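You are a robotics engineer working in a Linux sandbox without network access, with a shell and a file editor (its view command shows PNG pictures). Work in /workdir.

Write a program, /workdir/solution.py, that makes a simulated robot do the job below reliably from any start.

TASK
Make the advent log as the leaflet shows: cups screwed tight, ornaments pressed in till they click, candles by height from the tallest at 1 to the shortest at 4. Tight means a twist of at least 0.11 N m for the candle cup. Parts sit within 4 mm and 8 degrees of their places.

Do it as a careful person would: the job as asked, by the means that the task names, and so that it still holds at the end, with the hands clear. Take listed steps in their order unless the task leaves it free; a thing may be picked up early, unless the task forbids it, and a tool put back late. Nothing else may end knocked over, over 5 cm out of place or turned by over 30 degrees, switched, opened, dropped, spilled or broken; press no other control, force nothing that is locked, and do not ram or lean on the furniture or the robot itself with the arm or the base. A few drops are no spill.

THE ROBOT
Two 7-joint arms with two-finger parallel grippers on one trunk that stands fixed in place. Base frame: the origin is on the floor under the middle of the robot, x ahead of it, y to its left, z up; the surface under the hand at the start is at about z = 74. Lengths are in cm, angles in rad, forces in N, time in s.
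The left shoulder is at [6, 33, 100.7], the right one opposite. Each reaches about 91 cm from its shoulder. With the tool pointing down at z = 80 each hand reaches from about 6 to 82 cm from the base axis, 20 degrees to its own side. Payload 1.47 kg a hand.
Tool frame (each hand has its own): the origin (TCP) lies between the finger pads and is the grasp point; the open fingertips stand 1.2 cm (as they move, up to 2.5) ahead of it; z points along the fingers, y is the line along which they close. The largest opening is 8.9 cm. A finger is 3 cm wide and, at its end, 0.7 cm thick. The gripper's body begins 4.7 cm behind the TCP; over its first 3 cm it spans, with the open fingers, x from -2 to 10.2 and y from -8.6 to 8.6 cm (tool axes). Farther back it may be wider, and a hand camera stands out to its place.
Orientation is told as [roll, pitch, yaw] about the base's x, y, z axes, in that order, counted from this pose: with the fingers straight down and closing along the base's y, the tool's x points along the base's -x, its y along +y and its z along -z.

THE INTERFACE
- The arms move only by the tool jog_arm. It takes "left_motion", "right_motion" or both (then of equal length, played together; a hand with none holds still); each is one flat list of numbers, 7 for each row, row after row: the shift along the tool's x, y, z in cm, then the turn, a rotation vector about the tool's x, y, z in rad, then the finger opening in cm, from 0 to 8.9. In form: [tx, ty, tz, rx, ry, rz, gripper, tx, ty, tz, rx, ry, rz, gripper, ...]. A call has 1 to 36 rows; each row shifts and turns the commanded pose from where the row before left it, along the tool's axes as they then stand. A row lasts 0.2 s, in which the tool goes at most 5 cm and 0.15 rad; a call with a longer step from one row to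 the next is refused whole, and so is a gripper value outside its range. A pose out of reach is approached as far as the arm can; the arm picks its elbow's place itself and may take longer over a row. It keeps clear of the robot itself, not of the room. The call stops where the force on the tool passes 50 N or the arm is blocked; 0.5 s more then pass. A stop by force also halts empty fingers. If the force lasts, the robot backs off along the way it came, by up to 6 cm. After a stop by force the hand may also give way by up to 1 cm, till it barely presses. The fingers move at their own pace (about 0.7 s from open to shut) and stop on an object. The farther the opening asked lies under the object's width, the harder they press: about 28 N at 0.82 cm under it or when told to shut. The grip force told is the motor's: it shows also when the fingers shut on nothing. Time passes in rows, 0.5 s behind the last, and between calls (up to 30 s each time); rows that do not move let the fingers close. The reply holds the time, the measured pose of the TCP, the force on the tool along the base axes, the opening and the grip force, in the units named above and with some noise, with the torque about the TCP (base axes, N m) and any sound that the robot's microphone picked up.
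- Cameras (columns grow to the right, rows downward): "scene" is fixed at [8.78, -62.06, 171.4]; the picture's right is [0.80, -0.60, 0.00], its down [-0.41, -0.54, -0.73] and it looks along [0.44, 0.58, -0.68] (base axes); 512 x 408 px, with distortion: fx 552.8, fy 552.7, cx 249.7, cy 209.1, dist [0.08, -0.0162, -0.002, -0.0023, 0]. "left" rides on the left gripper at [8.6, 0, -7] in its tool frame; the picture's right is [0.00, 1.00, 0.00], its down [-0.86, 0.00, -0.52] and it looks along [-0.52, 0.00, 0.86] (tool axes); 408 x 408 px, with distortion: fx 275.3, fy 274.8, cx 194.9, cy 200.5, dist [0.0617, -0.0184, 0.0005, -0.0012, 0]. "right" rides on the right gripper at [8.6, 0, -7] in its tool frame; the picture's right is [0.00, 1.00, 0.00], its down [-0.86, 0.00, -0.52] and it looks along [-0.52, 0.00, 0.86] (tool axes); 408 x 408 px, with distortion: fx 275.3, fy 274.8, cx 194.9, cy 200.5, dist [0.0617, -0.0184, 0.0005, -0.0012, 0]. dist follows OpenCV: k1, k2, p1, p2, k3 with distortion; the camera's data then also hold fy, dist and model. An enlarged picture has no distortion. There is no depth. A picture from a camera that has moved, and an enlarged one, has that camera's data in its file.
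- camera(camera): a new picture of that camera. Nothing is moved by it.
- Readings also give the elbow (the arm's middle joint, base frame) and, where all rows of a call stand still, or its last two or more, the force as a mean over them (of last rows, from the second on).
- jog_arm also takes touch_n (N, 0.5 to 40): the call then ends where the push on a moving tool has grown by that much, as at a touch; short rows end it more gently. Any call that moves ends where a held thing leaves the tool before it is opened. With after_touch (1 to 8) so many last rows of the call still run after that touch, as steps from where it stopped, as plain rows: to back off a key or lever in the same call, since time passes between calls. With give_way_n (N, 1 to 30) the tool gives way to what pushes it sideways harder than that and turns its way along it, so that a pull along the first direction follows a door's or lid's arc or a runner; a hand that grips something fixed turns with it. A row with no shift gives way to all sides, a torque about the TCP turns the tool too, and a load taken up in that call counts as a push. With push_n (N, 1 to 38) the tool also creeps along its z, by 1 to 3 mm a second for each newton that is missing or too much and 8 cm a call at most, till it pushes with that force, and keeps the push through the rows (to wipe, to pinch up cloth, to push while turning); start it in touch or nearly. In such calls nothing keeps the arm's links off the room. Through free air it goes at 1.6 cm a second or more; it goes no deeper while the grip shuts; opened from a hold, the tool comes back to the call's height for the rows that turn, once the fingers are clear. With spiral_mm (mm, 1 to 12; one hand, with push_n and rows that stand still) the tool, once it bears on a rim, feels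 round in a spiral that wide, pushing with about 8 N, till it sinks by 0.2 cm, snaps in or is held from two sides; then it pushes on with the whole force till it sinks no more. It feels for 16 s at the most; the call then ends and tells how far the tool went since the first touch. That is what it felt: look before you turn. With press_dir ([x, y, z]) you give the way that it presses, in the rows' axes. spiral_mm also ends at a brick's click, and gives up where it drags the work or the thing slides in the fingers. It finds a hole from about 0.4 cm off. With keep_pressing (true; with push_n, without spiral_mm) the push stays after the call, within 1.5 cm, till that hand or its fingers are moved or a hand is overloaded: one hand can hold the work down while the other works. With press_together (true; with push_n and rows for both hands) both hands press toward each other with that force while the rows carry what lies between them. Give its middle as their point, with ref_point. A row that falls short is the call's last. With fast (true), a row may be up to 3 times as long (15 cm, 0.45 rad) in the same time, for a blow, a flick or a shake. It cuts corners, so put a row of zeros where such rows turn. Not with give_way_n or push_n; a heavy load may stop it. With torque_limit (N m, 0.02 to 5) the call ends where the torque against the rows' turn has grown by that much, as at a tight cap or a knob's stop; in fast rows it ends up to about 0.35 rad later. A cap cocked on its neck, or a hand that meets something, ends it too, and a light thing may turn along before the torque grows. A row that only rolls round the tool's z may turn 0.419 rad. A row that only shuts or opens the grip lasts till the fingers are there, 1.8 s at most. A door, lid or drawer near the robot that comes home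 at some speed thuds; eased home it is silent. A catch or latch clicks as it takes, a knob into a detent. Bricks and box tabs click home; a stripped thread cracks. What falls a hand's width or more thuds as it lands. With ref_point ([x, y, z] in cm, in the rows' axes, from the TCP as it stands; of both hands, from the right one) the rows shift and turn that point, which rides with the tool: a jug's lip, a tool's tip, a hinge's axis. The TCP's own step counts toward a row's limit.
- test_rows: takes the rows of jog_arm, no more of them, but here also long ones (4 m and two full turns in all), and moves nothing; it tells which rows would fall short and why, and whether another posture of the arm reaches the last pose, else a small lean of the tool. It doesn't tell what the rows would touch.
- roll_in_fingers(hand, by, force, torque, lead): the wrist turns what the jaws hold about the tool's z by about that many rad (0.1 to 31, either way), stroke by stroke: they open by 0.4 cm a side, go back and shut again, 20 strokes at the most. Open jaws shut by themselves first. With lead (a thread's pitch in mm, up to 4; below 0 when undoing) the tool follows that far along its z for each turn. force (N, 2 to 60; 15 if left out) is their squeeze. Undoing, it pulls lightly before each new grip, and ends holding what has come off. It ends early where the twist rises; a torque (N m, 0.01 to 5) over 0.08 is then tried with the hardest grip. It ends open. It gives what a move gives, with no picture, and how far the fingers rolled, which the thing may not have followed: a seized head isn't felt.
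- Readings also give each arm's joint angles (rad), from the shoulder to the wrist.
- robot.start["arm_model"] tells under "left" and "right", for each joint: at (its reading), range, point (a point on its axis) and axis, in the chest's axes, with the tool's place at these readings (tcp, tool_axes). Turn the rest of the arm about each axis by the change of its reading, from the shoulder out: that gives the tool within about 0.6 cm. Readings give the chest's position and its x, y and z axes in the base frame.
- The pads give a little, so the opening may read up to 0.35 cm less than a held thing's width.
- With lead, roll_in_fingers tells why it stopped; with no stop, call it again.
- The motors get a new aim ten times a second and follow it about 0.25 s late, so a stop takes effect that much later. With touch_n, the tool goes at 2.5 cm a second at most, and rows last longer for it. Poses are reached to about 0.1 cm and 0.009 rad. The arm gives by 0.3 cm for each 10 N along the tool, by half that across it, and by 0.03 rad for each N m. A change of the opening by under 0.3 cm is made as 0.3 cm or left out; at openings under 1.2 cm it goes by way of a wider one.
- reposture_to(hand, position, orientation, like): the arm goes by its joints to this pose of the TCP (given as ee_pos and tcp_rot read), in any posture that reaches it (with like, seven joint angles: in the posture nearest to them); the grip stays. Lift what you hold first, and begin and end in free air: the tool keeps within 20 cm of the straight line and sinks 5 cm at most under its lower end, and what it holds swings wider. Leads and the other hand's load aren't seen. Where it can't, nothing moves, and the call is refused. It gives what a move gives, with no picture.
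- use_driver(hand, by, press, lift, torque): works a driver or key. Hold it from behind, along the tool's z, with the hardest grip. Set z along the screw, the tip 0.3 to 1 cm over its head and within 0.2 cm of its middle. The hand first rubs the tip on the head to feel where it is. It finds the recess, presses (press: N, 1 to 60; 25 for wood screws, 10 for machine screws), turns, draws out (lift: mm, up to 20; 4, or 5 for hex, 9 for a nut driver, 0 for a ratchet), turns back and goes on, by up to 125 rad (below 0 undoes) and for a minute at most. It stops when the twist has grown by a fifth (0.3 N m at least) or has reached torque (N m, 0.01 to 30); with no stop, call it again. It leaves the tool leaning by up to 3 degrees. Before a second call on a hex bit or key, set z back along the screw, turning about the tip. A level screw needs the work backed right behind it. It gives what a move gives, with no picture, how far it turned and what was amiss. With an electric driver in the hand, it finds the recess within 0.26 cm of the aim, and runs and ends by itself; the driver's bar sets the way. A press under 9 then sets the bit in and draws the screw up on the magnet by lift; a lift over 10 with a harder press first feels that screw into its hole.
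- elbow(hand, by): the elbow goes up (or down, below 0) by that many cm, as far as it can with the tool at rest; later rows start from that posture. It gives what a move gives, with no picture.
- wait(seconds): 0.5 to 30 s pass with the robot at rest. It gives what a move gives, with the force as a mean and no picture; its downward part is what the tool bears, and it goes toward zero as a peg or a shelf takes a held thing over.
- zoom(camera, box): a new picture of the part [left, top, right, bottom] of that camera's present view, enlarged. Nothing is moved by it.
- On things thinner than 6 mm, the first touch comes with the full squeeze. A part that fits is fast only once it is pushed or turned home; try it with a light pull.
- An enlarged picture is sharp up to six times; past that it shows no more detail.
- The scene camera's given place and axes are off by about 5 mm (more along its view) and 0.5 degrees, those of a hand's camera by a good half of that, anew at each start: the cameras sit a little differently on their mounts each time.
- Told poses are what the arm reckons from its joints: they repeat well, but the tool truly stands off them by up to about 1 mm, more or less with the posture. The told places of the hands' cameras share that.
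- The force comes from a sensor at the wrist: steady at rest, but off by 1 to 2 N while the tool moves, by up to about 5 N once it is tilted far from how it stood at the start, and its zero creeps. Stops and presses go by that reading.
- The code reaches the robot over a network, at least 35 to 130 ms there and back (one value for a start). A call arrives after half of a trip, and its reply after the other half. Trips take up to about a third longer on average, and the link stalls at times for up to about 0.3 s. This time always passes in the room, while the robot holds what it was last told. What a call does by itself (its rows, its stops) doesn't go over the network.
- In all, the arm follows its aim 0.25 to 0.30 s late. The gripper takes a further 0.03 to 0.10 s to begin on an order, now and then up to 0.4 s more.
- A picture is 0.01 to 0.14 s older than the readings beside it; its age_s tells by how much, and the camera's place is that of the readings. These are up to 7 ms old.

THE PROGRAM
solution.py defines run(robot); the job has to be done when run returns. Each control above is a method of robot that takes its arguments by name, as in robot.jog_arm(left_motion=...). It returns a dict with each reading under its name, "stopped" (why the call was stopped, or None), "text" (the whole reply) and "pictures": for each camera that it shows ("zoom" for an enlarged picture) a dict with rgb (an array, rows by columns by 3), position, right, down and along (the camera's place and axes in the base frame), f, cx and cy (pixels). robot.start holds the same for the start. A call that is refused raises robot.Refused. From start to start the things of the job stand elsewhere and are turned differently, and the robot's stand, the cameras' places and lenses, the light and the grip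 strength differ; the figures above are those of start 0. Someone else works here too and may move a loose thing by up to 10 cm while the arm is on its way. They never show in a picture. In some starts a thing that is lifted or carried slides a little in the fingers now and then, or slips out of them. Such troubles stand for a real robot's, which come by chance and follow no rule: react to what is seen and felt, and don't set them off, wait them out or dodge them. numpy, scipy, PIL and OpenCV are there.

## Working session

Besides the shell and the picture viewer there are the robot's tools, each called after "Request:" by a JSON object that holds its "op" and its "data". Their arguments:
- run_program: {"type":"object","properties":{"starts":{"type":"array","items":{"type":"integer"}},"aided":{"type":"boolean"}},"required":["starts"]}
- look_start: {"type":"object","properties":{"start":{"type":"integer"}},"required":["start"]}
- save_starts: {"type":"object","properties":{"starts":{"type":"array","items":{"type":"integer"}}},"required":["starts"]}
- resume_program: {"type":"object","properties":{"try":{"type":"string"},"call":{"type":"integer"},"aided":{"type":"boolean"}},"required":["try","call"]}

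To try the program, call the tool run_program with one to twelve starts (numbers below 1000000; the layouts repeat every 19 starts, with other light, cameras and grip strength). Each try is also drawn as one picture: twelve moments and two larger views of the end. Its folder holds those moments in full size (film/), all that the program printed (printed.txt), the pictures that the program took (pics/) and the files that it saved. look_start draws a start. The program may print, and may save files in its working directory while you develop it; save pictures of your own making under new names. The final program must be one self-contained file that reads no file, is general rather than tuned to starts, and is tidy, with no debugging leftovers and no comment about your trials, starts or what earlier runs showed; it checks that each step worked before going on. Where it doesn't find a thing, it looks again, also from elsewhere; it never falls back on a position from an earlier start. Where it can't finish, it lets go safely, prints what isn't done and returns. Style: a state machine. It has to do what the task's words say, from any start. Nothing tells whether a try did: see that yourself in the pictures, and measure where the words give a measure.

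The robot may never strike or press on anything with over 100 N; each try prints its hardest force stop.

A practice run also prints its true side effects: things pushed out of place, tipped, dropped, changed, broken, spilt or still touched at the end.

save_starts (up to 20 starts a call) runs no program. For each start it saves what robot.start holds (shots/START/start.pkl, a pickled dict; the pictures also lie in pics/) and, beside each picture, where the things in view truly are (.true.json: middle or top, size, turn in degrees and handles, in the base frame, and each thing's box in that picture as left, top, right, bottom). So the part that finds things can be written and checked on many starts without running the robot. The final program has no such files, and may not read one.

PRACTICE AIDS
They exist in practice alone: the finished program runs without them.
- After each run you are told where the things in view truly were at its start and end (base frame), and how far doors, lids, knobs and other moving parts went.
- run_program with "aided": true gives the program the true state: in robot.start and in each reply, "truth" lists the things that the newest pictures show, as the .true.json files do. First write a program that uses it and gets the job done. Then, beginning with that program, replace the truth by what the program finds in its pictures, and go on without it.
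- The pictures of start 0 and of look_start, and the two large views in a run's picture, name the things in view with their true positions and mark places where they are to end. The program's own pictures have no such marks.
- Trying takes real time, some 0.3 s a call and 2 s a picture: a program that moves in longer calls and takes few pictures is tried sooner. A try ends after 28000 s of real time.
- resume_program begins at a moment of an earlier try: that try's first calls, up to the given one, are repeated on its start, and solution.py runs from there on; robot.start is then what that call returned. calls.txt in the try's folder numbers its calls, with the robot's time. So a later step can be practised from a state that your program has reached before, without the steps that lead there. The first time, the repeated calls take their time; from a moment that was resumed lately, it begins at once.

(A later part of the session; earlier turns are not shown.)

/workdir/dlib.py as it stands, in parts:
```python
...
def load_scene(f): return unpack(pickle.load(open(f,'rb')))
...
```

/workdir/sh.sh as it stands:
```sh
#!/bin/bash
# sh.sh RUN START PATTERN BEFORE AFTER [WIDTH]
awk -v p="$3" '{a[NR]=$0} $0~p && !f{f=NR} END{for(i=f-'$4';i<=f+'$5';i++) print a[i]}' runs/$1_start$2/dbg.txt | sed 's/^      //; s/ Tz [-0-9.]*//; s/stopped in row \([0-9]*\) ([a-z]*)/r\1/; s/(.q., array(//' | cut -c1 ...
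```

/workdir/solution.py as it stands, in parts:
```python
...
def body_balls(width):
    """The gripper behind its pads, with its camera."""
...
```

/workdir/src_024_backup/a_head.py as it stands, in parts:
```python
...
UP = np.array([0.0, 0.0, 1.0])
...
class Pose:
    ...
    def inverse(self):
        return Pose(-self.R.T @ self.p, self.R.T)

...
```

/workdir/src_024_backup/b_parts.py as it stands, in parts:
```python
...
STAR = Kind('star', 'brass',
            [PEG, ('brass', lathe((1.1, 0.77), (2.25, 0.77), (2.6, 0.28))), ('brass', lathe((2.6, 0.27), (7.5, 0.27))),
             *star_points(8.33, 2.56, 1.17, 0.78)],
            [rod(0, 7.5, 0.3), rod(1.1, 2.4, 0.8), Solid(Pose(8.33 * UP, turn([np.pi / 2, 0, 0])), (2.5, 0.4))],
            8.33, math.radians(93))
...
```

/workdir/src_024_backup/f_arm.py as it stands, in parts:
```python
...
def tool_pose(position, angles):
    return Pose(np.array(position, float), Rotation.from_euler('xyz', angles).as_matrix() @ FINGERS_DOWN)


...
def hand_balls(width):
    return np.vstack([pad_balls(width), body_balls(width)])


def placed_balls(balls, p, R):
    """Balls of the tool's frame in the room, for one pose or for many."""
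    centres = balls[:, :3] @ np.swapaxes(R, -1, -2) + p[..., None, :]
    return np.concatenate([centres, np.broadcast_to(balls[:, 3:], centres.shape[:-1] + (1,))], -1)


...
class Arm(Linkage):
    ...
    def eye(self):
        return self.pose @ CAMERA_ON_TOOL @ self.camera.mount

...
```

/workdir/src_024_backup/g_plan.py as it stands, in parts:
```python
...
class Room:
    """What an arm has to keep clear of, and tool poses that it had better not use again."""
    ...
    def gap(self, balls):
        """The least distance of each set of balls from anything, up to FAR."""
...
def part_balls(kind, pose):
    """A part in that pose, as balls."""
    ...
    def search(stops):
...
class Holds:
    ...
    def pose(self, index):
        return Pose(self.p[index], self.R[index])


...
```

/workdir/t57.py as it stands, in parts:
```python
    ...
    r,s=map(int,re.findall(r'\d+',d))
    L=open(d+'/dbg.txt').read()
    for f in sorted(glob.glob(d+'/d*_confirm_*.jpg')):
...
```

View /tmp/g.png

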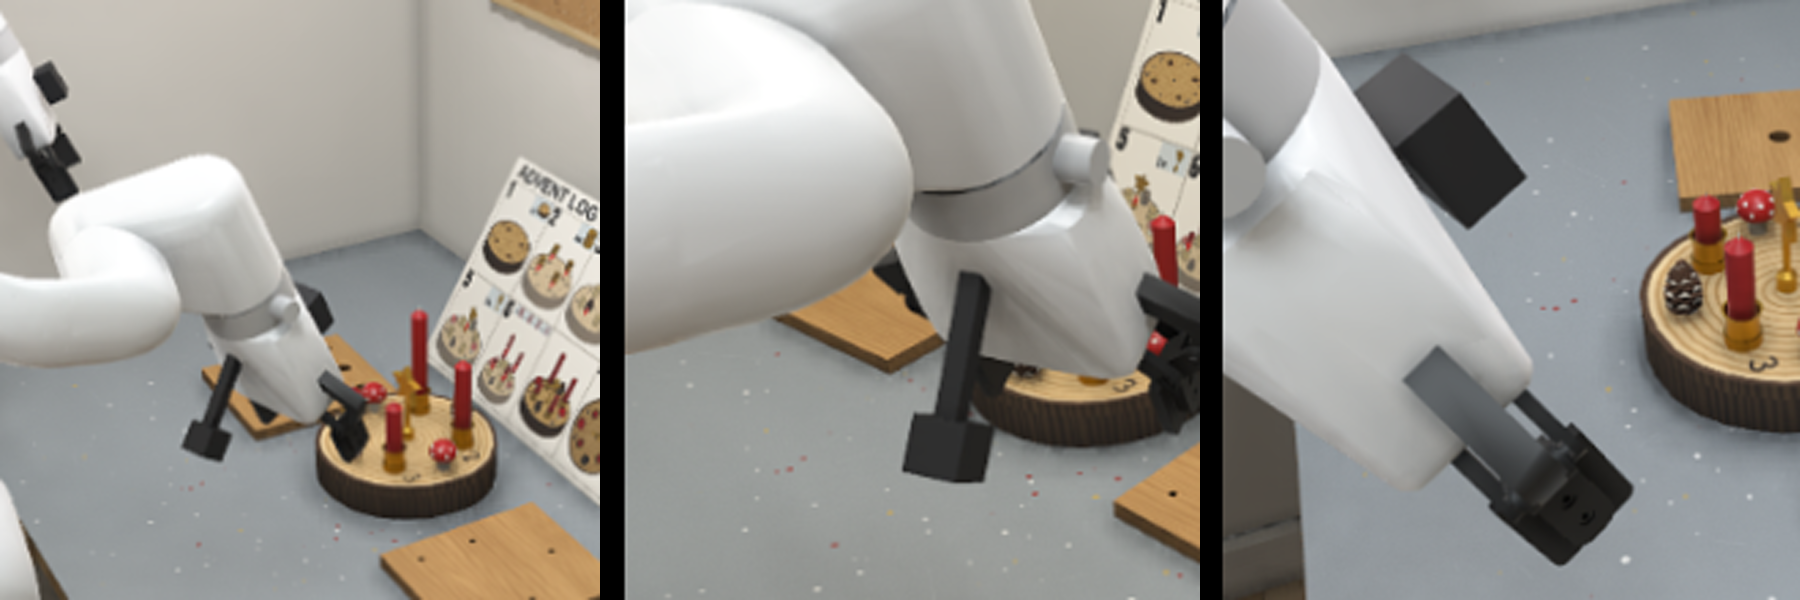

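```bash
cd /workdir && cat dlib.py | head -50; sed -n 1,135p src/g_plan.py
```

```text
from dev import *
import json,os
K={k.name:k for k in KIT}
def unpack(t):
    l,b,fl,P=t
    return Scene(Pose(*l),l[0][1]+58,[Pose(*x) for x in b],Pose(*fl),[Part(K[n],Pose(p,R)) for n,p,R in P])
def load_scene(f): return unpack(pickle.load(open(f,'rb')))
def dload(run,start,n):
    D_='runs/%03d_start%d/'%(run,start); d=pickle.load(open(D_+'d%03d.pkl'%n,'rb')); V=[]
    for v in d['views']:
        if len(v)>5: pic=dict(v[5]); pic['rgb']=cv2.imdecode(pic['rgb'],1)
        else:
            Z=[int(l.split()[0]) for l in open(D_+'calls.txt') if 'zoom' in l]; F=sorted(glob.glob(D_+'pics/*_zoom.png'),key=lambda f:int(os.path.basename(f).split('_')[0]))
            f=F[Z.index(v[0])][:-4] if v[0] in Z and Z.index(v[0])<len(F) else ''
            if not os.path.exists(f+'.png'): return None
            pic=json.load(open(f+'.json')); pic['rgb']=cv2.imread(f+'.png')[...,::-1]
        V.append(View(pic,Camera(v[1],Pose(v[2],v[3])),v[4].astype(float)))
    sc=unpack(d['scene']); k=K[d['kind']]; poses=[q and Pose(*q) for q in d['poses']]
    return k,poses,V,sc,d['truth']
def bench_at(start,sc):
    b=Bench(FakeRobot(start)); b.scene=sc
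    for a in b.arms: a.q=a.home; a.pose=a.aim=a.tool_at(a.q)
    return b


# ---------------------------------------------------------------- room to move

PAD_MARGIN, BODY_MARGIN, ARM_MARGIN = 0.1, 0.4, 1.0
BACK_WALL = 97.0
FAR = 4.0
BACK_OFF, ABOVE = 7.0, 4.0


class Room:
    """What an arm has to keep clear of, and tool poses that it had better not use again."""

    def __init__(self, solids, balls=(), shunned=()):
        self.solids, self.balls, self.shunned = solids, balls, shunned

    def gap(self, balls):
        """The least distance of each set of balls from anything, up to FAR."""
        x, y, z, radius = balls.reshape(-1, 4).T.astype(np.float32)
        gap = np.minimum(np.minimum(z - TABLE + 0.05, BACK_WALL - x) - radius, FAR)
        points, low, size = np.stack([x, y, z], 1), z - radius - FAR, radius + FAR
        for solid in self.solids:
            extent = np.abs(solid.pose.R) @ (solid.half if len(solid.half) == 3 else (solid.half[0], *solid.half))
            (cx, cy, cz), (ex, ey, ez) = solid.pose.p, extent
            near = np.flatnonzero((low < cz + ez) & (abs(x - cx) < size + ex) & (abs(y - cy) < size + ey))
            gap[near] = np.minimum(gap[near], solid.distance(points[near]) - radius[near])
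        if len(self.balls):
            near = np.flatnonzero((radius > 1.5) & np.all(abs(points - self.balls[:, :3].mean(0))
                                                         < np.ptp(self.balls[:, :3], axis=0) + 12, 1))
            apart = cdist(points[near], self.balls[:, :3]) - self.balls[:, 3] - 1.5
            gap[near] = np.minimum(gap[near], apart.min(1) - radius[near])
        return gap.reshape(balls.shape[:-1]).min(-1)


def padded_hand(width, load=None):
    """The hand's balls with their margins, and those of what it holds."""
    balls = [pad_balls(width) + [0, 0, 0, PAD_MARGIN], body_balls(width) + [0, 0, 0, BODY_MARGIN]]
    return np.vstack(balls + ([] if load is None else [load]))


def part_balls(kind, pose):
    """A part in that pose, as balls."""
    balls = []
    for solid in kind.solids:
        radius, half = solid.half
        reach = max(half - radius / 2, 0)
        centres = (pose @ solid.pose)(np.outer(np.linspace(-reach, reach, 1 + math.ceil(2 * reach)), UP))
        balls.append(np.c_[centres, np.full(len(centres), radius)])
    return np.vstack(balls)


def posture_gaps(arm, room, q, hand):
    p, R, _, _ = arm.forward(q)
    return np.minimum(room.gap(placed_balls(hand, p, R)), room.gap(arm.arm_balls(q)) - ARM_MARGIN)


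def postures(arm, room, p, R):
    """For tool poses: a posture for each, and its strain (infinite where there is none with room for the arm)."""
    q, reached = arm.inverse(p, R)
    reached &= room.gap(arm.arm_balls(q)) > ARM_MARGIN
    return q, np.where(reached, arm.strain(q), np.inf)


def line_posture(arm, room, q, goal, hand=None):
    """The posture after a straight move of the tool from posture q; None if the move does not work."""
    p = np.linspace(arm.tool_at(q).p, goal.p, 5)[1:]
    R = np.tile(goal.R, (len(p), 1, 1))
    path, reached = arm.inverse(p, R, q)
    inside = np.all(arm.spare(path) > 0.03) and 0.5 < path[:, 3].min() and path[:, 3].max() < 3.05
    clear = hand is None or (room.gap(placed_balls(hand, p, R)).min() > -0.05
                             and room.gap(arm.arm_balls(path)).min() > ARM_MARGIN - 0.05)
    return path[-1] if reached.all() and inside and clear else None


def way_back(arm, room, opening):
    """Where the hand can withdraw to from what it lets go: back along its axis or, failing that, more upward."""
    back, inward = -arm.aim.axis, unit((arm.shoulder - arm.aim.p) * [1, 1, 0])
    goals = [arm.aim.shifted(BACK_OFF * unit(way)) for way in (back, back + UP, back + inward / 2, UP, UP + inward / 2)]
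    return next((goal for hand in (padded_hand(opening), None) for goal in goals
                 if line_posture(arm, room, arm.q, goal, hand) is not None), goals[0])


def shifted_postures(arm, q, shifts):
    """The postures with the tool shifted in these ways, and which of them the arm can take."""
    pose = arm.tool_at(q)
    options, reached = arm.inverse(pose.p + shifts, np.tile(pose.R, (len(shifts), 1, 1)), q)
    return options, reached & (arm.spare(options) > 0.02) & (options[:, 3] > 0.6)


def raised(arm, q, height):
    """A posture with the tool that much higher, drawn back toward the shoulder as far as it has to be."""
    back = unit((arm.shoulder - arm.tool_at(q).p) * [1, 1, 0])
    options, possible = shifted_postures(arm, q, UP * height + np.outer([0, 2, 4, 7, 10, 14], back))
    return options[possible][:1]


def find_way(arm, room, start, goal, hand, barred=()):
    """Postures to pass, joint by joint, from start to goal, without the barred legs; None if there is no way."""
    ends = np.array([start, goal])
    gaps, places = posture_gaps(arm, room, ends, hand), arm.forward(ends)[0]
    least = np.minimum(gaps, 0.6 * gaps) - 0.05

    def clear(a, b):
        path = np.linspace(a, b, 3 + int(np.abs(b - a).max() / 0.04))
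        p = arm.forward(path)[0]
        swing = np.linalg.norm(p - np.linspace(p[0], p[-1], len(p)), axis=1).max()
        wanted = np.minimum((least + 0.12 * cdist(p, places)).min(1), 1.8)
        return (swing < 17 and p[:, 2].min() > p[[0, -1], 2].min() - 4
                and np.all(posture_gaps(arm, room, path, hand) > wanted))

    def search(stops):
        stops = np.vstack([ends, np.array(stops)[posture_gaps(arm, room, np.array(stops), hand) > least.min()]])
        lengths = cdist(stops, stops, 'chebyshev') + cdist(*[arm.forward(stops)[0]] * 2) / 25 + 0.4
        for leg in barred:
            lengths[np.ix_(*(cdist(leg, stops, 'chebyshev') < 0.2))] = np.inf
        clear_leg = functools.cache(lambda i, j: clear(stops[i], stops[j]))
        for _ in range(8 * len(stops)):
            reach, before = dijkstra(lengths, indices=0, return_predecessors=True)
            if np.isinf(reach[1]):
                break
            way = [1]
            while way[0]:
                way.insert(0, before[way[0]])
            blocked = [leg for leg in zip(way, way[1:]) if not clear_leg(*sorted(leg))]
            if not blocked:
                return stops[way[1:]]
            for i, j in blocked:
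                lengths[i, j] = lengths[j, i] = np.inf
        return None

    lifted = [q for end in ends for height in (3, 6, 10, 15, 22) for q in raised(arm, end, height)]
    way = search([arm.home, *lifted])
    if way is None:
        high = [arm.home, *(q - np.eye(7)[1] * rise for q in ends for rise in (0.25, 0.5)), *lifted[2::2]]
        mixed = [np.where(joints, a, b) for a, b in itertools.permutations(high, 2)
```

```bash
cd /workdir && grep -n "^def \|^class \|^    def " src/g_plan.py src/d_scene.py | cut -c1-130; awk '/^def best_nudge/,0' src/g_plan.py; awk '/^class Room/,/^def [a-z]/' src/*.py | head -90
```

```text
src/g_plan.py:11:class Room:
src/g_plan.py:14:    def __init__(self, solids, balls=(), shunned=()):
src/g_plan.py:17:    def gap(self, balls):
src/g_plan.py:35:def padded_hand(width, load=None):
src/g_plan.py:41:def part_balls(kind, pose):
src/g_plan.py:52:def posture_gaps(arm, room, q, hand):
src/g_plan.py:57:def postures(arm, room, p, R):
src/g_plan.py:64:def line_posture(arm, room, q, goal, hand=None):
src/g_plan.py:75:def way_back(arm, room, opening):
src/g_plan.py:83:def shifted_postures(arm, q, shifts):
src/g_plan.py:90:def raised(arm, q, height):
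src/g_plan.py:97:def find_way(arm, room, start, goal, hand, barred=()):
src/g_plan.py:103:    def clear(a, b):
src/g_plan.py:111:    def search(stops):
src/g_plan.py:142:def screened(room, point, eyes):
src/g_plan.py:151:def viewpoints(arm, room, screens, points, seen_from, held):
src/g_plan.py:184:class Grip:
src/g_plan.py:193:def grips_of(kind):
src/g_plan.py:204:class Holds:
src/g_plan.py:212:    def lean(self):
src/g_plan.py:215:    def pose(self, index):
src/g_plan.py:220:def holds_of(kind):
src/g_plan.py:241:class Station:
src/g_plan.py:244:    def __init__(self, arm, room, kind, pose, wanted):
src/g_plan.py:268:    def tool(self, index):
src/g_plan.py:271:    def before(self, index):
src/g_plan.py:277:    def above(self, index):
src/g_plan.py:282:    def works(self, index):
src/g_plan.py:288:def lift_of(kind):
src/g_plan.py:295:class Goal:
src/g_plan.py:304:class Transfer:
src/g_plan.py:313:    def passable(self):
src/g_plan.py:323:def best_transfer(part, goal, pick):
src/g_plan.py:343:class Planner:
src/g_plan.py:346:    def __init__(self, scene, rooms, part):
src/g_plan.py:350:    def picks(self, pose):
src/g_plan.py:354:    def start(self):
src/g_plan.py:357:    def vacant(self, pose):
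src/g_plan.py:360:    def slot_goals(self, _):
src/g_plan.py:367:    def in_the_open(self, arm, R):
src/g_plan.py:375:    def upright_goals(self, arm):
src/g_plan.py:381:    def lying_goals(self, arm):
src/g_plan.py:384:    def open_goals(self, arm):
src/g_plan.py:388:    def transfers(self, picks, goals_for):
src/g_plan.py:393:    def best(self, level):
src/g_plan.py:404:def left_at(transfer):
src/g_plan.py:413:class Nudge:
src/g_plan.py:422:def slides(room, part):
src/g_plan.py:432:def nudge_for(arm, room, part, shift):
src/g_plan.py:456:def best_nudge(planner):
src/g_plan.py:458:    def merit(slide):
src/g_plan.py:471:def from_above(arm, room, point, opening, leans, about_own_axis=False):
src/g_plan.py:486:def longest_run(usable):
src/d_scene.py:9:def draw_marks(marks, middle, half, step, yaw=0.0):
src/d_scene.py:22:def dark_marks(view, plane, half, step):
src/d_scene.py:30:def area_plane(z):
src/d_scene.py:34:def area_point(index, step):
src/d_scene.py:39:def gather(views, images, z, step):
src/d_scene.py:46:def peak(image):
src/d_scene.py:50:def wood_and_bark(view):
src/d_scene.py:55:def find_log(views):
src/d_scene.py:80:def sight_marks(view, log, reach):
src/d_scene.py:99:def fit_log(views, log, off=1.2, play=0.0):
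src/d_scene.py:103:    def unpack(x):
src/d_scene.py:108:    def misses(x):
src/d_scene.py:126:def find_shape(seen, step, weight, half, yaws):
src/d_scene.py:130:    def kernel(yaw, x, y):
src/d_scene.py:147:def log_corners(log):
src/d_scene.py:151:def surface_evidence(view, log):
src/d_scene.py:160:def find_furniture(views, log):
src/d_scene.py:162:    def board_weight(x, y):
src/d_scene.py:166:    def sheet_weight(x, y):
src/d_scene.py:184:def stand_solids(leaflet, half_width):
src/d_scene.py:195:class Slot:
src/d_scene.py:205:    def done(self):
src/d_scene.py:209:def leaflet_slots():
src/d_scene.py:218:class Scene:
src/d_scene.py:228:    def board_solids(self):
src/d_scene.py:232:    def leaflet_solids(self):
src/d_scene.py:236:    def platforms(self):
src/d_scene.py:239:    def solids(self, without=None):
src/d_scene.py:244:    def seat(self, slot):
src/d_scene.py:248:    def loose_parts(self):
src/d_scene.py:252:    def missing(self):
src/d_scene.py:258:    def fits(self, slot, pose, leeway=1.0):
src/d_scene.py:265:    def take_in(self, part):
src/d_scene.py:271:    def resting(self, kind, pose, depth):
src/d_scene.py:278:    def move_log(self, log):
src/d_scene.py:287:    def floor_under(self, point, margin=0.0):
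def best_nudge(planner):
    """A push that brings the planner's part to where it can be taken in most ways; None if there is none."""
    def merit(slide):
        shift, spare = slide
        holds = sum(np.isfinite(pick.cost).sum() for pick in planner.picks(part.frame.shifted(shift)))
        return math.log1p(holds) + 0.3 * min(spare, 4) - 0.1 * np.linalg.norm(shift)

    part, rooms = planner.part, planner.rooms
    for shift, _ in sorted(slides(next(iter(rooms.values())), part), key=merit, reverse=True):
        nudges = [nudge for arm, room in rooms.items() if (nudge := nudge_for(arm, room, part, shift))]
        if nudges:
            return min(nudges, key=lambda nudge: nudge.cost)
    return None


def from_above(arm, room, point, opening, leans, about_own_axis=False):
    """Ways to put the fingertips on a point from above, over nearly a full clockwise turn about the vertical.

    For each lean: the tool's poses, the postures above them and their strains."""
    heading, turns = math.atan2(*(point - arm.shoulder)[1::-1]), turn(np.outer(np.pi - span(2.8, 0.1), UP))
    for lean in np.radians(leans):
        R = turn([0, -lean, 0]) @ turns if about_own_axis else turns @ turn([0, lean, 0])
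        R = turn(UP * heading) @ R @ FINGERS_DOWN
        p = point - R[:, :, 2] * fingertip(opening)
        q, strain = postures(arm, room, p - ABOVE * R[:, :, 2], R)
        strain += postures(arm, room, p, R)[1]
        strain += np.where(room.gap(placed_balls(padded_hand(opening), p, R)) > 0, 10 * lean, np.inf)
        yield [Pose(*pose) for pose in zip(p, R)], q, strain


def longest_run(usable):
    runs = [list(run) for good, run in itertools.groupby(range(len(usable)), usable.__getitem__) if good]
    return max(runs, key=len, default=[])
class Room:
    """What an arm has to keep clear of, and tool poses that it had better not use again."""

    def __init__(self, solids, balls=(), shunned=()):
        self.solids, self.balls, self.shunned = solids, balls, shunned

    def gap(self, balls):
        """The least distance of each set of balls from anything, up to FAR."""
        x, y, z, radius = balls.reshape(-1, 4).T.astype(np.float32)
        gap = np.minimum(np.minimum(z - TABLE + 0.05, BACK_WALL - x) - radius, FAR)
        points, low, size = np.stack([x, y, z], 1), z - radius - FAR, radius + FAR
        for solid in self.solids:
            extent = np.abs(solid.pose.R) @ (solid.half if len(solid.half) == 3 else (solid.half[0], *solid.half))
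            (cx, cy, cz), (ex, ey, ez) = solid.pose.p, extent
            near = np.flatnonzero((low < cz + ez) & (abs(x - cx) < size + ex) & (abs(y - cy) < size + ey))
            gap[near] = np.minimum(gap[near], solid.distance(points[near]) - radius[near])
        if len(self.balls):
            near = np.flatnonzero((radius > 1.5) & np.all(abs(points - self.balls[:, :3].mean(0))
                                                         < np.ptp(self.balls[:, :3], axis=0) + 12, 1))
            apart = cdist(points[near], self.balls[:, :3]) - self.balls[:, 3] - 1.5
            gap[near] = np.minimum(gap[near], apart.min(1) - radius[near])
        return gap.reshape(balls.shape[:-1]).min(-1)


def padded_hand(width, load=None):
```

```bash
cd /workdir && sed -n 238,287p src/g_plan.py; sed -n 412,455p src/g_plan.py; sed -n 28,60p src/b_parts.py; cat > /tmp/c.py <<'E'
import sys; sys.path.insert(0,'/workdir')
from dlib import *
np.set_printoptions(precision=2,suppress=True)
def at(run,t,p,a,w):
    f=max((f for f in glob.glob('runs/026_start%d/scene_*.pkl'%run) if int(f[-8:-4])<=t))
    sc=load_scene(f); T=tool_pose(p,np.radians(a)); B=placed_balls(hand_balls(w),T.p,T.R); H=hand_balls(w)
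    print(run,f)
    for part in sc.parts:
        d=np.array([Room(part.solids).gap(B[i:i+1]) for i in range(len(B))]) 
        k=part_balls(part.kind,part.frame if False else part.pose)
        dd=cdist(B[:,:3],k[:,:3])-B[:,3:]-k[:,3]
        i=dd.min(1).argmin()
        if dd.min()<2: print('  ',part.kind.name,part.middle,'axis',part.pose.axis,'ball gap %.2f'%dd.min(),H[i])
        if part.kind is STAR:
            a_=np.radians(np.arange(5)*72); 
            for ax in (0,1):
                P=np.array([np.eye(3)[ax]*2.56*np.sin(x)+UP*(8.33+2.56*np.cos(x)) for x in a_])
                print('   star pts ax',ax,(T.inverse()@part.pose)(P)[[0,1,4]].round(1).tolist())
at(323,171,(72.72,-10.43,79.29),(-1,-7,68),4.43)
at(304,176,(72.87,-10.3,79.25),(0,-7,78),4.44)
at(310,800,(76.34,-28.2,79.43),(-16,0,45),0)
at(310,1148,(76.21,-28.31,78.4),(-16,0,45),0)
E
python3 /tmp/c.py
```

```text
    return holds


class Station:
    """What each hold costs one arm with the part in one pose, and the posture and opening that go with it."""

    def __init__(self, arm, room, kind, pose, wanted):
        self.arm, self.room, self.kind, self.pose, self.holds = arm, room, kind, pose, holds_of(kind)
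        p, R = pose(self.holds.p), pose.R @ self.holds.R
        self.cost, self.opening = np.full(p.shape[:2], np.inf), np.zeros(p.shape[:2])
        self.q = np.zeros((*p.shape[:2], 7))
        wanted = (wanted & np.isfinite(self.holds.cost) & (R[..., 2, 2] < 0.06)
                  & (np.linalg.norm(p - 24 * R[..., 2] - arm.shoulder, axis=-1) < 74))
        for width in set(self.holds.width):
            rows = wanted & (self.holds.width == width)[:, None]
            rows[rows] = Room([]).gap(placed_balls(padded_hand(width), p[rows], R[rows])) > 0
            shut = room.gap(placed_balls(padded_hand(width), p[rows], R[rows]))
            rows[rows], shut = shut > 0, shut[shut > 0]
            for play, price in ((0.7, 1.5), (1.5, 0.0)):
                gap = np.minimum(shut, room.gap(placed_balls(padded_hand(width + play), p[rows], R[rows])))
                cost = np.where(gap > 0, price + 1.5 * ramp(gap, 0.5, 0), np.inf)
                self.opening[rows] = np.where(cost < self.cost[rows], width + play, self.opening[rows])
                self.cost[rows] = np.minimum(cost, self.cost[rows])
        rows = np.isfinite(self.cost)
        if rows.any():
            self.q[rows], strain = postures(arm, room, p[rows], R[rows])
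            self.cost[rows] += strain + 2.5 * (1 + R[rows][:, 2, 2]) + ramp(-arm.side * pose.p[1], 8, 18)
        for tool in room.shunned:
            self.cost += 2.5 * ((np.linalg.norm(p - tool.p, axis=-1) < 2) & (np.sum(R * tool.R, (2, 3)) > 2.8))

    def tool(self, index):
        return self.pose @ self.holds.pose(index)

    def before(self, index):
        """The posture from which the open hand comes in along its axis; None if it cannot."""
        tool = self.tool(index)
        return line_posture(self.arm, self.room, self.q[index], tool.shifted(-BACK_OFF * tool.axis),
                            padded_hand(self.opening[index]))

    def above(self, index):
        """The posture with the part lifted clear; None if it cannot be lifted."""
        return line_posture(self.arm, self.room, self.q[index], self.tool(index).shifted(UP * lift_of(self.kind)),
                            padded_hand(self.holds.width[index[0]]))

    def works(self, index):
        if self.before(index) is None or self.above(index) is None:
            self.cost[index] = np.inf
        return np.isfinite(self.cost[index])


@dataclass
class Nudge:
    """A push with the shut fingers: the posture above its start, the tool's pose at its start and its stroke."""
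    cost: float
    arm: Arm
    q: np.ndarray
    tool: Pose
    stroke: np.ndarray


def slides(room, part):
    """Shifts over the ground for which the part has room, each with the room that it has then."""
    points = part.pose(part.kind.corners[::3])
    for way, length in itertools.product(turn(np.outer(SPINS, UP))[:, :, 0], (4, 8)):
        path = points + way * np.arange(length + 1)[:, None, None]
        gaps = np.min([solid.distance(path) for solid in room.solids], (0, 2))
        if gaps.min() > min(gaps[0], 0) - 0.25 and np.all(np.abs(path[-1, :, :2] - WORK_AREA.mean(0)) < (25, 48)):
            yield way * length, gaps[-1]


def nudge_for(arm, room, part, shift):
    """The best way for the arm to push the part by that shift, from behind its middle; None if there is none."""
    way, hand, top = unit(shift), padded_hand(0), part.pose(part.kind.corners)[:, 2].max()
    back, height, yaw, *lean = grid(np.arange(1.5, part.kind.length + 2, 0.5), np.arange(TABLE + 0.3, top - 0.4, 0.3),
                                    np.arange(4) * np.pi / 2 + math.atan2(way[1], way[0]), *[span(0.4, 0.2)] * 2).T
    R = turn(np.c_[(*lean, 0 * yaw)]) @ turn(np.outer(yaw, UP)) @ FINGERS_DOWN
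    p = np.c_[part.middle[:2] - np.outer(back, way[:2]), height] - R[:, :, 2] * fingertip(0)
    pads = placed_balls(pad_balls(0), p, R)
    before, after = (np.min([solid.distance(pads[..., :3] + way * k) - pads[..., 3] for solid in part.solids], (0, 2))
                     for k in (0, 1.2))
    rows = np.flatnonzero((before > 0.25) & (after < -0.22))
    stroke, with_part = shift + 0.5 * way, Room(room.solids + part.solids, room.balls)
    for move, around in [(UP * k, with_part) for k in (0, 2, ABOVE)] + [(stroke * k / 6, room) for k in range(1, 7)]:
        rows = rows[around.gap(placed_balls(hand, p[rows] + move, R[rows])) > 0.02]
    if len(rows):
        p, R = p[rows], R[rows]
        q, strain = postures(arm, room, p + UP * ABOVE, R)
        cost = height[rows] + 2 * np.hypot(*lean)[rows] + strain + postures(arm, room, p + stroke, R)[1]
        k = cost.argmin()
        if np.isfinite(cost[k]):
            return Nudge(cost[k], arm, q[k], Pose(p[k], R[k]), stroke)
    return None



def star_points(middle, outer, inner, thickness):
    for k in range(5):
        a = (k + np.array([0, -0.5, 0, 0.5])) * 2 * np.pi / 5
        r = np.array([0, inner, outer, inner])
        yield 'brass', np.vstack([np.c_[r * np.sin(a), np.full(4, y), middle + r * np.cos(a)]
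                                  for y in (-thickness / 2, thickness / 2)])


def candle(name, height):
    return Kind(name + ' candle', 'red', [('red', lathe((0, 0.98), (height - 0.7, 0.98), (height, 0.28)))],
                [rod(0, height - 0.2, 1.0)], height / 2, math.pi / 2)


PEG = ('peg', lathe((0, 0.2), (0.12, 0.28), (PEG_LENGTH, 0.28)))
CUP = Kind('cup', 'brass',
           [('brass', lathe((0, 1.33), (0.8, 1.33))), ('brass', lathe((0.8, 1.19), (2.4, 1.2))),
            ('brass', lathe((2.4, 1.2), (2.74, 1.46), (2.8, 1.46)))],
           [rod(0, 2.4, 1.35), rod(2.4, 2.8, 1.5)], 1.4, math.radians(86))
CONE = Kind('cone', 'brown',
            [PEG, ('brown', lathe((1.15, 0.75), (1.6, 1.3), (2.3, 1.41), (3.2, 1.32), (4.4, 0.96), (5.47, 0.28)))],
            [rod(0, 1.1, 0.3), rod(1.1, 4.0, 1.45), rod(4.0, 5.5, 1.0)], 3.0, math.radians(105))
TOADSTOOL = Kind('toadstool', 'red',
                 [PEG, ('pale', lathe((1.1, 0.77), (1.6, 0.8), (3.05, 0.58))),
                  ('red', lathe((3.05, 1.63), (3.4, 1.6), (3.95, 1.37), (4.45, 0.88), (4.7, 0.25)))],
                 [rod(0, 1.1, 0.3), rod(1.1, 3.0, 0.8), rod(3.0, 4.0, 1.65), rod(4.0, 4.7, 1.2)], 3.7,
                 math.radians(99), 0.55)
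STAR = Kind('star', 'brass',
            [PEG, ('brass', lathe((1.1, 0.77), (2.25, 0.77), (2.6, 0.28))), ('brass', lathe((2.6, 0.27), (7.5, 0.27))),
             *star_points(8.33, 2.56, 1.17, 0.78)],
            [rod(0, 7.5, 0.3), rod(1.1, 2.4, 0.8), Solid(Pose(8.33 * UP, turn([np.pi / 2, 0, 0])), (2.5, 0.4))],
            8.33, math.radians(93))
CANDLES = [candle('tallest', 12.5), candle('tall', 10.0), candle('short', 7.5), candle('shortest', 5.0)]
323 runs/026_start323/scene_0161.pkl
   toadstool [ 66.09 -10.73  78.2 ] axis [-0. -0.  1.] ball gap 1.68 [0.4  3.01 1.03 0.6 ]
   cup [ 72.6  -10.54  77.  ] axis [ 0. -0.  1.] ball gap 0.59 [0.4  2.56 0.83 0.4 ]
   star [ 72.85 -16.52  82.83] axis [ 0. -0.  1.] ball gap 1.22 [ 0.  -3.2 -6.8  2.1]
   star pts ax 0 [[4.8, -2.5, -6.7], [2.8, -1.5, -4.7], [7.2, -3.5, -5.2]]
   star pts ax 1 [[4.8, -2.5, -6.7], [6.0, -0.3, -5.1], [4.0, -4.7, -4.8]]
304 runs/026_start304/scene_0168.pkl
   toadstool [ 66.24 -10.72  78.2 ] axis [-0.  0.  1.] ball gap 1.46 [0.4  3.02 1.03 0.6 ]
   star [ 72.94 -16.56  82.93] axis [-0. -0.  1.] ball gap 0.81 [ 9.2  0.  -8.2  2.1]
   star pts ax 0 [[5.3, -1.4, -6.9], [3.2, -0.7, -4.9], [7.9, -2.0, -5.5]]
   star pts ax 1 [[5.3, -1.4, -6.9], [6.1, 1.0, -5.3], [4.9, -3.7, -5.1]]
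   cup [ 72.75 -10.54  77.  ] axis [-0.  0.  1.] ball gap 0.61 [0.4  2.57 0.83 0.4 ]
310 runs/026_start310/scene_0790.pkl
   cone [ 78.47 -30.51  75.45] axis [0.56 0.83 0.02] ball gap 1.10 [-0.5  -0.7   2.43  0.  ]
   star [ 72.31 -30.95  82.83] axis [-0.  0.  1.] ball gap 1.21 [ 0.   0.  -6.8  2.1]
   star pts ax 0 [[4.8, -0.8, -6.0], [3.1, 1.4, -4.8], [6.5, -1.9, -3.8]]
   star pts ax 1 [[4.8, -0.8, -6.0], [6.5, 1.4, -4.8], [3.1, -1.9, -3.8]]
310 runs/026_start310/scene_1136.pkl
   cone [ 78.45 -30.52  75.45] axis [0.57 0.82 0.03] ball gap 0.49 [-0.5  -0.7   2.43  0.  ]
   star [ 72.29 -30.96  82.83] axis [0. 0. 1.] ball gap 0.59 [ 0.   0.  -6.8  2.1]
   star pts ax 0 [[4.6, -1.1, -7.0], [3.1, 1.2, -5.8], [6.2, -2.4, -4.8]]
   star pts ax 1 [[4.6, -1.1, -7.0], [6.5, 0.9, -5.7], [2.8, -2.1, -4.8]]
```

```bash
cd /workdir && cmp solution.py final_024.py && echo "final in place"
for f in runs/0{19,20,21,22,23,26}_start*/dbg.txt; do awk -v f=$f '/^[A-Z_]+ t=/{st=$1} /stopped/ && !/TOUCH/ && !/TORQUE/ {print f, st, $0}' $f; done | sed 's/runs\///; s/\/dbg.txt//; s/  */ /g; s/(.q., array([^)]*))//' | cut -c1-230 | head -30
```

```text
final in place
019_start209 CARRY #260 400 rep l [57.82, 41.22, 96.26] [ 0. 8. 131.] F [0.2, 0.0, -0.2] Tz -0.02 w 0.0  stopped (left): the held thing left the tool ['heard: thud']
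019_start209 CARRY !! carry Trouble('the left arm was stopped on its way')
019_start213 CARRY #133 186 rep l [64.0, 33.64, 84.18] [ -0. 0. -87.] F [0.1, 0.2, 0.4] Tz 0.01 w 0.0  stopped (left): the held thing left the tool 
019_start213 CARRY !! carry Trouble('the left arm was stopped on its way')
021_start235 GRASP #180 285 jog r {'touch_n': 12} [67.37, -22.03, 81.28] [ -0. 0. -111.] F [0.0, 0.0, 0.0] Tz 0.0 w 0.0 stopped in row 5 (right): the held thing left the tool 
021_start241 PRESS #550 854 jog l [64.97, 11.57, 84.55] [ 1. -1. -57.] F [0.1, 0.1, -0.1] Tz 0.0 w 0.0 stopped in row 1 (left): the force on the tool passed its limit at 50 N (the readings are from after the stop) ['heard: snap']
021_start244 GRASP #576 862 jog l [47.82, -21.5, 77.27] [-5. -1. 23.] F [0.2, 0.0, 1.0] Tz -0.03 w 0.0 stopped in row 1 (left): the held thing left the tool 
021_start245 PRESS #769 1195 jog r [68.15, 3.04, 90.1] [ -1. 15. 176.] F [0.2, 2.4, 2.1] Tz 0.03 w 0.0 stopped in row 1 (right): the arm was blocked (hand on something outside) 
023_start269 APPROACH #211 322 rep l [56.31, 34.82, 82.62] [ -4. -40. -79.] F [0.2, -2.6, -1.9] Tz 0.0 w 4.44  stopped (left): the arm was blocked 
023_start269 APPROACH !! approach Trouble('the left arm was stopped on its way or lost its load')
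023_start271 CARRY #62 92 rep l [55.99, -1.78, 84.56] [ 0. -0. 103.] F [1.6, -0.1, 0.1] Tz 0.03 w 0.0  stopped (left): the held thing left the tool 
023_start271 CARRY !! carry Trouble('the left arm was stopped on its way or lost its load')
023_start282 CARRY #655 956 rep r [53.48, -22.98, 83.28] [ 43. -15. -105.] F [-1.3, 2.0, -0.7] Tz -0.06 w 0.0  stopped (right): the held thing left the tool 
023_start282 CARRY !! carry Trouble('the right arm was stopped on its way or lost its load')
023_start283 PRESS #639 1037 jog r [68.81, -4.33, 84.57] [ 1. 1. -104.] F [-0.6, 0.4, 1.0] Tz 0.01 w 0.0 stopped in row 1 (right): the force on the tool passed its limit at 50 N (the readings are from after the stop) ['heard: snap
026_start310 CARRY #183 293 rep r [67.44, -16.69, 85.47] [ -0. 7. -163.] F [-2.7, -2.9, -1.7] Tz 0.04 w 0.0  stopped (right): the held thing left the tool 
026_start310 CARRY !! carry Trouble('the right arm was stopped on its way or lost its load')
```

```bash
cd /workdir && cat src/h_bench.py
```

```text
# ---------------------------------------------------------------- the two arms at the table

class Trouble(Exception):
    """A step did not go as planned."""


def require(condition, otherwise):
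    if not condition:
        raise Trouble(otherwise)


# Whatever stands on the table keeps within these.
UNSEEN = [Solid(flat(70, 0, TABLE), (26, 56, 13.5)), *stand_solids(flat(74, 0, TABLE), 45)]
SURVEY_AIMS = ((63, 25), (46, 20), (66, 8))
SURVEY_SHIFTS = ((0, 0), (-4, -4), (2, -7), (-7, 2))
SURVEY_LOOKS = ((42, 30, 62), (40, 115, 70), (36, 190, 72))
LOG_LOOKS = ((30, 55, 50), (30, 125, 62))


class Bench:
    """The arms and what they know of the table: looking and moving about."""

    def __init__(self, robot):
        self.refused, self.scene = robot.Refused, Scene()
        self.arms, self.shunned = [Arm(robot, hand) for hand in HANDS], []
        _, y, _, radius = self.arms[0].balls.T
        self.scene.wall = max(self.scene.wall, (y + radius).max() + ARM_MARGIN)

    def other(self, arm):
        return self.arms[arm is self.arms[0]]

    def room(self, arm, without=None, wary=False):
        unseen = UNSEEN if wary or not self.scene.leaflet else []
        return Room(self.scene.solids(without) + unseen, self.other(arm).balls)

    def rooms(self, without=None):
        """The room that each arm has while the other is parked."""
        return {arm: Room(self.scene.solids(without), self.other(arm).balls_at(self.other(arm).home), self.shunned)
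                for arm in self.arms}

    def try_travel(self, arm, q, load=None, wary=False):
        """Goes to a posture, by another way if the robot refuses a leg; False if there is no way."""
        barred, arrived = [], np.abs(q - arm.q).max() < 0.01
        while not arrived and len(barred) < 8:
            way = find_way(arm, self.room(arm, wary=wary), arm.q, q, padded_hand(arm.width, load), barred)
            if way is None:
                break
            for stop in way:
                try:
                    require(arm.take_posture(stop), f'the {arm.hand} arm was stopped on its way or lost its load')
                except self.refused:
                    barred.append([arm.q, stop])
                    break
            else:
                arrived = True
        return arrived

    def travel(self, arm, q, load=None):
        require(self.try_travel(arm, q, load), f'no free way for the {arm.hand} arm')

    def look_from(self, arm, choices, wary=False):
        """Goes to the first of the postures that it can get to, and takes the fingers out of the camera's view."""
        require(any(self.try_travel(arm, q, wary=wary) for q in choices), f'no place for the {arm.hand} camera')
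        if arm.opening < OPEN:
            arm.grip(OPEN)

    def park(self, arm):
        self.travel(arm, arm.home)

    def free(self, arm):
        """Gets the other arm out of this one's way."""
        self.park(self.other(arm))

    def view(self, arm, box):
        return View(arm.picture(box), arm.camera, np.vstack([arm.balls for arm in self.arms]))

    def close_up(self, arm, point, size):
        box = arm.box_round(point, size)
        require(box, f'the {arm.hand} camera does not point at the work')
        return self.view(arm, box)

    def face(self, arm, part, views, held=False):
        """Brings the arm to where its camera sees what the views so far do not tell of the part."""
        points = [*part.pose(np.outer((0, 0.5, 1.2), UP))] * held + [part.middle]
        self.look_from(arm, viewpoints(arm, self.room(arm), self.room(arm, part), points,
                                       [view.pose.p for view in views], held))

    def read(self, view, part, held=False):
        """Makes a view ready for measuring one part."""
        read_colours(view, self.scene, part.middle, held)
        for other in self.scene.parts:
            if other is not part and view.shows(other.middle, other.kind.length):
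                explain_away(other, view, None if may_hide(other, part, view.pose.p) else part)
        return view

    def look_round(self, x, y):
        """Whole pictures and enlarged quarters of the table round (x, y), from three places on each side."""
        wholes, quarters = [], []
        for arm in self.arms:
            self.free(arm)
            half = arm.lens['rgb'].shape[0] // 2
            for look in SURVEY_LOOKS:
                self.look_from(arm, [arm.posture_for((x, y * arm.side, TABLE), look)], wary=True)
                wholes.append(self.view(arm, (0, 0, 2 * half, 2 * half)))
                quarters += [self.view(arm, (*corner, *(corner + half))) for corner in grid((0, half), (0, half))]
            if arm.camera.white is None:
                arm.camera.balance([view.rgb for view in wholes if view.camera is arm.camera])
        return wholes, quarters

    def look_at_log(self, point):
        """Close views of the log from two places on each side."""
        views = []
        for arm in self.arms[::-1]:
            self.free(arm)
            for look in LOG_LOOKS:
                self.look_from(arm, [arm.posture_for(point, look)], wary=True)
                views.append(self.close_up(arm, point, 2.4 * LOG_RADIUS + 1.5 * (point[2] - LOG_TOP)))
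        return views

    def locate_log(self, views):
        """Finds the log and looks at it closely; the first time, its marks also tell how the cameras sit."""
        known, guesses = self.scene.log, find_log(views)
        require(guesses, 'the log is not to be seen')
        close = self.look_at_log(guesses[0].p + UP * 5 * bool(known))
        log = max([known] * bool(known) + guesses, key=lambda log: sum(len(sight_marks(v, log, 1.2)) for v in close))
        log, sightings = fit_log(views + close, log, play=0.0 if known else 0.3)
        require(sightings >= (6 if known else 20), 'the marks on the log are not clear')
        self.scene.move_log(log)
        return close

    def measure_held(self, arm, part):
        """Measures a part in the fingers and the log under it, with the cameras of both hands; gives its pose."""
        watcher, wide, close = self.other(arm), [], []
        over_log = self.scene.floor_under(part.pose.p) == LOG_TOP
        for eye in (arm, *[watcher] * 4):
            if eye is watcher:
                self.face(watcher, part, close, held=True)
            close.append(self.close_up(eye, part.pose(UP * part.kind.length / 2), part.kind.length + 5))
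            wide.append(self.close_up(eye, part.pose.p - 2 * UP, 3 * LOG_RADIUS))
            close[-1].camera = wide[-1].camera = replace(eye.camera)
            mask_finger(self.read(close[-1], part, held=True), arm.pose, arm.width)
            if len(close) > 2:
                log, sightings = fit_log(wide, self.scene.log, 0.5, 0.08) if over_log else (self.scene.log, np.inf)
                seen, pose = fit_held(part.kind, part.pose, close, arm.pose)
                if sightings > 2 and convincing(seen, 3.0) and np.linalg.norm(pose.p - part.pose.p) < 0.2:
                    break
        require(sightings >= 2, 'the log is not where it was')
        require(convincing(seen, 3.0, share=0.4), f'the {part.kind.name} is not to be made out in the fingers')
        self.scene.move_log(log)
        self.park(watcher)
        return pose

    def confirm(self, part, views):
        """The pose in which the views show the part, near the one it should have; None if they do not show it."""
        for view in views:
            self.read(view, part)
        upright = part.tilt < 0.1
        pose = fit_part(part.kind, part.pose, views + part.views, self.scene, UPRIGHT if upright else FREE)
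        return pose if convincing(support(views, part.kind, pose, self.scene), share=0.3) else None

    def in_place(self, slot, views, leeway=1.0):
        pose = self.confirm(slot.part, views)
        return pose and self.scene.fits(slot, pose, leeway)

    def examine(self, part):
        """Looks closely at a part from two sides, and from more if its pose is not yet clear."""
        arm, views = self.arms[int(part.middle[1] < 0)], []
        self.free(arm)
        for _ in range(4):
            self.face(arm, part, views)
            views.append(self.read(self.close_up(arm, part.middle, part.kind.length + 7), part))
            if len(views) > 1:
                seen, pose = best_pose(part.kind, [part.pose], views, self.scene)
                if convincing(seen, 4.0, share=0.72):
                    break
        require(convincing(seen, 4.0, share=0.4), f'the {part.kind.name} is not where it was')
        part.pose, part.views = pose, views
```

```bash
cd /workdir && ./sh.sh 021 241 'passed its limit' 9 2 125; echo; ./sh.sh 023 283 'passed its limit' 9 2 125; python3 - <<'E'
import glob,re,numpy as np
rows=[]
for f in sorted(glob.glob('runs/02[136]_start*/dbg.txt')):
    st=kind=None; prev=None; n=0
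    for l in open(f):
        m=re.match(r'([A-Z_]+) t=',l)
        if m: st=m.group(1); n=0
        m=re.match(r'  confirm d\d+ (\w+)',l)
        if m: kind=m.group(1)
        m=re.search(r'F \[([-\d.]+), ([-\d.]+), ([-\d.]+)\]',l)
        if m:
            F=np.array(list(map(float,m.groups())))
            if 'snap' in l: rows.append((kind,st,prev[2],F[2],'limit' in l))
            prev=F
for k in ('cone','toadstool','star'):
    R=[r for r in rows if r[0]==k and r[1]=='PRESS']
    a=np.array([r[2:4] for r in R])
    print(k,len(R),'before',np.percentile(a[:,0],[0,10,50,90,100]).round(),'after',np.percentile(a[:,1],[0,10,50,90,100]).round(),sum(r[4] for r in R))
print([r[:2] for r in rows if r[1]!='PRESS'])
E
```

```text
#541 846 jog l {'touch_n': 3} [65.1, 11.6, 85.12] [  0.  -0. -57.] F [0.0, 0.5, -0.2] w 0.0  r8: TOUCH 
#542 847 jog l  [65.14, 11.59, 85.12] [  0.  -0. -57.] F [-0.1, 0.7, 2.2] w 0.0   
#543 848 jog l  [65.23, 11.5, 85.11] [  0.  -0. -57.] F [0.4, 0.6, 5.6] w 0.0   
#544 849 jog l  [65.15, 11.52, 85.11] [  0.  -1. -57.] F [-0.2, 0.5, 7.8] w 0.0   
#545 850 jog l  [65.16, 11.44, 85.07] [  1.  -1. -57.] F [0.0, 0.8, 11.1] w 0.0   
#546 851 jog l  [65.09, 11.51, 85.05] [  1.  -1. -57.] F [-0.1, 0.6, 13.1] w 0.0   
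#547 852 jog l  [65.08, 11.6, 84.98] [  1.  -1. -57.] F [-0.2, 0.8, 15.7] w 0.0   
#548 852 jog l  [65.07, 11.6, 84.93] [  1.  -1. -57.] F [-0.3, 1.1, 18.6] w 0.0   
#549 853 jog l  [65.11, 11.58, 84.9] [  1.  -1. -57.] F [-0.5, 1.0, 20.6] w 0.0   
#550 854 jog l  [64.97, 11.57, 84.55] [  1.  -1. -57.] F [0.1, 0.1, -0.1] w 0.0  r1: the force on the tool passed its limit a
#551 856 jog l  [65.18, 11.51, 84.67] [  0.   0. -57.] F [0.0, 0.1, -0.4] w 0.0   
#552 857 jog l  [65.17, 11.51, 84.67] [  0.   0. -57.] F [0.1, 0.2, -0.4] w 0.0   

#630 1028 jog r  [68.88, -4.28, 85.84] [   0.    0. -104.] F [-0.1, -0.5, 0.2] w 0.0   
#631 1030 jog r {'touch_n': 3} [68.9, -4.25, 85.11] [   0.    0. -104.] F [-0.1, -0.2, 0.8] w 0.0  r8: TOUCH 
#632 1031 jog r  [68.87, -4.28, 85.13] [   0.    0. -104.] F [0.0, 0.0, 3.0] w 0.0   
#633 1032 jog r  [68.84, -4.28, 85.13] [   0.    0. -104.] F [-0.5, -0.3, 5.8] w 0.0   
#634 1033 jog r  [68.82, -4.32, 85.12] [   0.    0. -104.] F [-0.3, 0.2, 7.9] w 0.0   
#635 1034 jog r  [68.82, -4.24, 85.1] [   1.    0. -104.] F [-0.5, -0.2, 11.1] w 0.0   
#636 1034 jog r  [68.81, -4.27, 85.01] [   1.    1. -104.] F [-0.2, -0.2, 13.0] w 0.0   
#637 1035 jog r  [68.82, -4.26, 84.97] [   1.    1. -104.] F [-0.8, -0.3, 15.5] w 0.0   
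#638 1036 jog r  [68.84, -4.3, 84.95] [   1.    1. -104.] F [-1.1, -0.1, 17.4] w 0.0   
#639 1037 jog r  [68.81, -4.33, 84.57] [   1.    1. -104.] F [-0.6, 0.4, 1.0] w 0.0  r1: the force on the tool passed its lim
#640 1038 jog r  [68.88, -4.28, 85.33] [   0.    0. -104.] F [-0.3, -0.2, 0.1] w 0.0   
#641 1039 jog r  [68.87, -4.28, 85.29] [   0.    0. -104.] F [0.4, -0.1, -0.3] w 0.0   
cone 64 before [ 6.  8. 14. 18. 20.] after [ 7. 10. 16. 20. 22.] 0
toadstool 64 before [ 7.  8. 14. 19. 22.] after [-0.  7. 11. 18. 20.] 2
star 32 before [ 2.  4.  7.  9. 11.] after [ 5.  6.  9. 11. 12.] 0
[]
```

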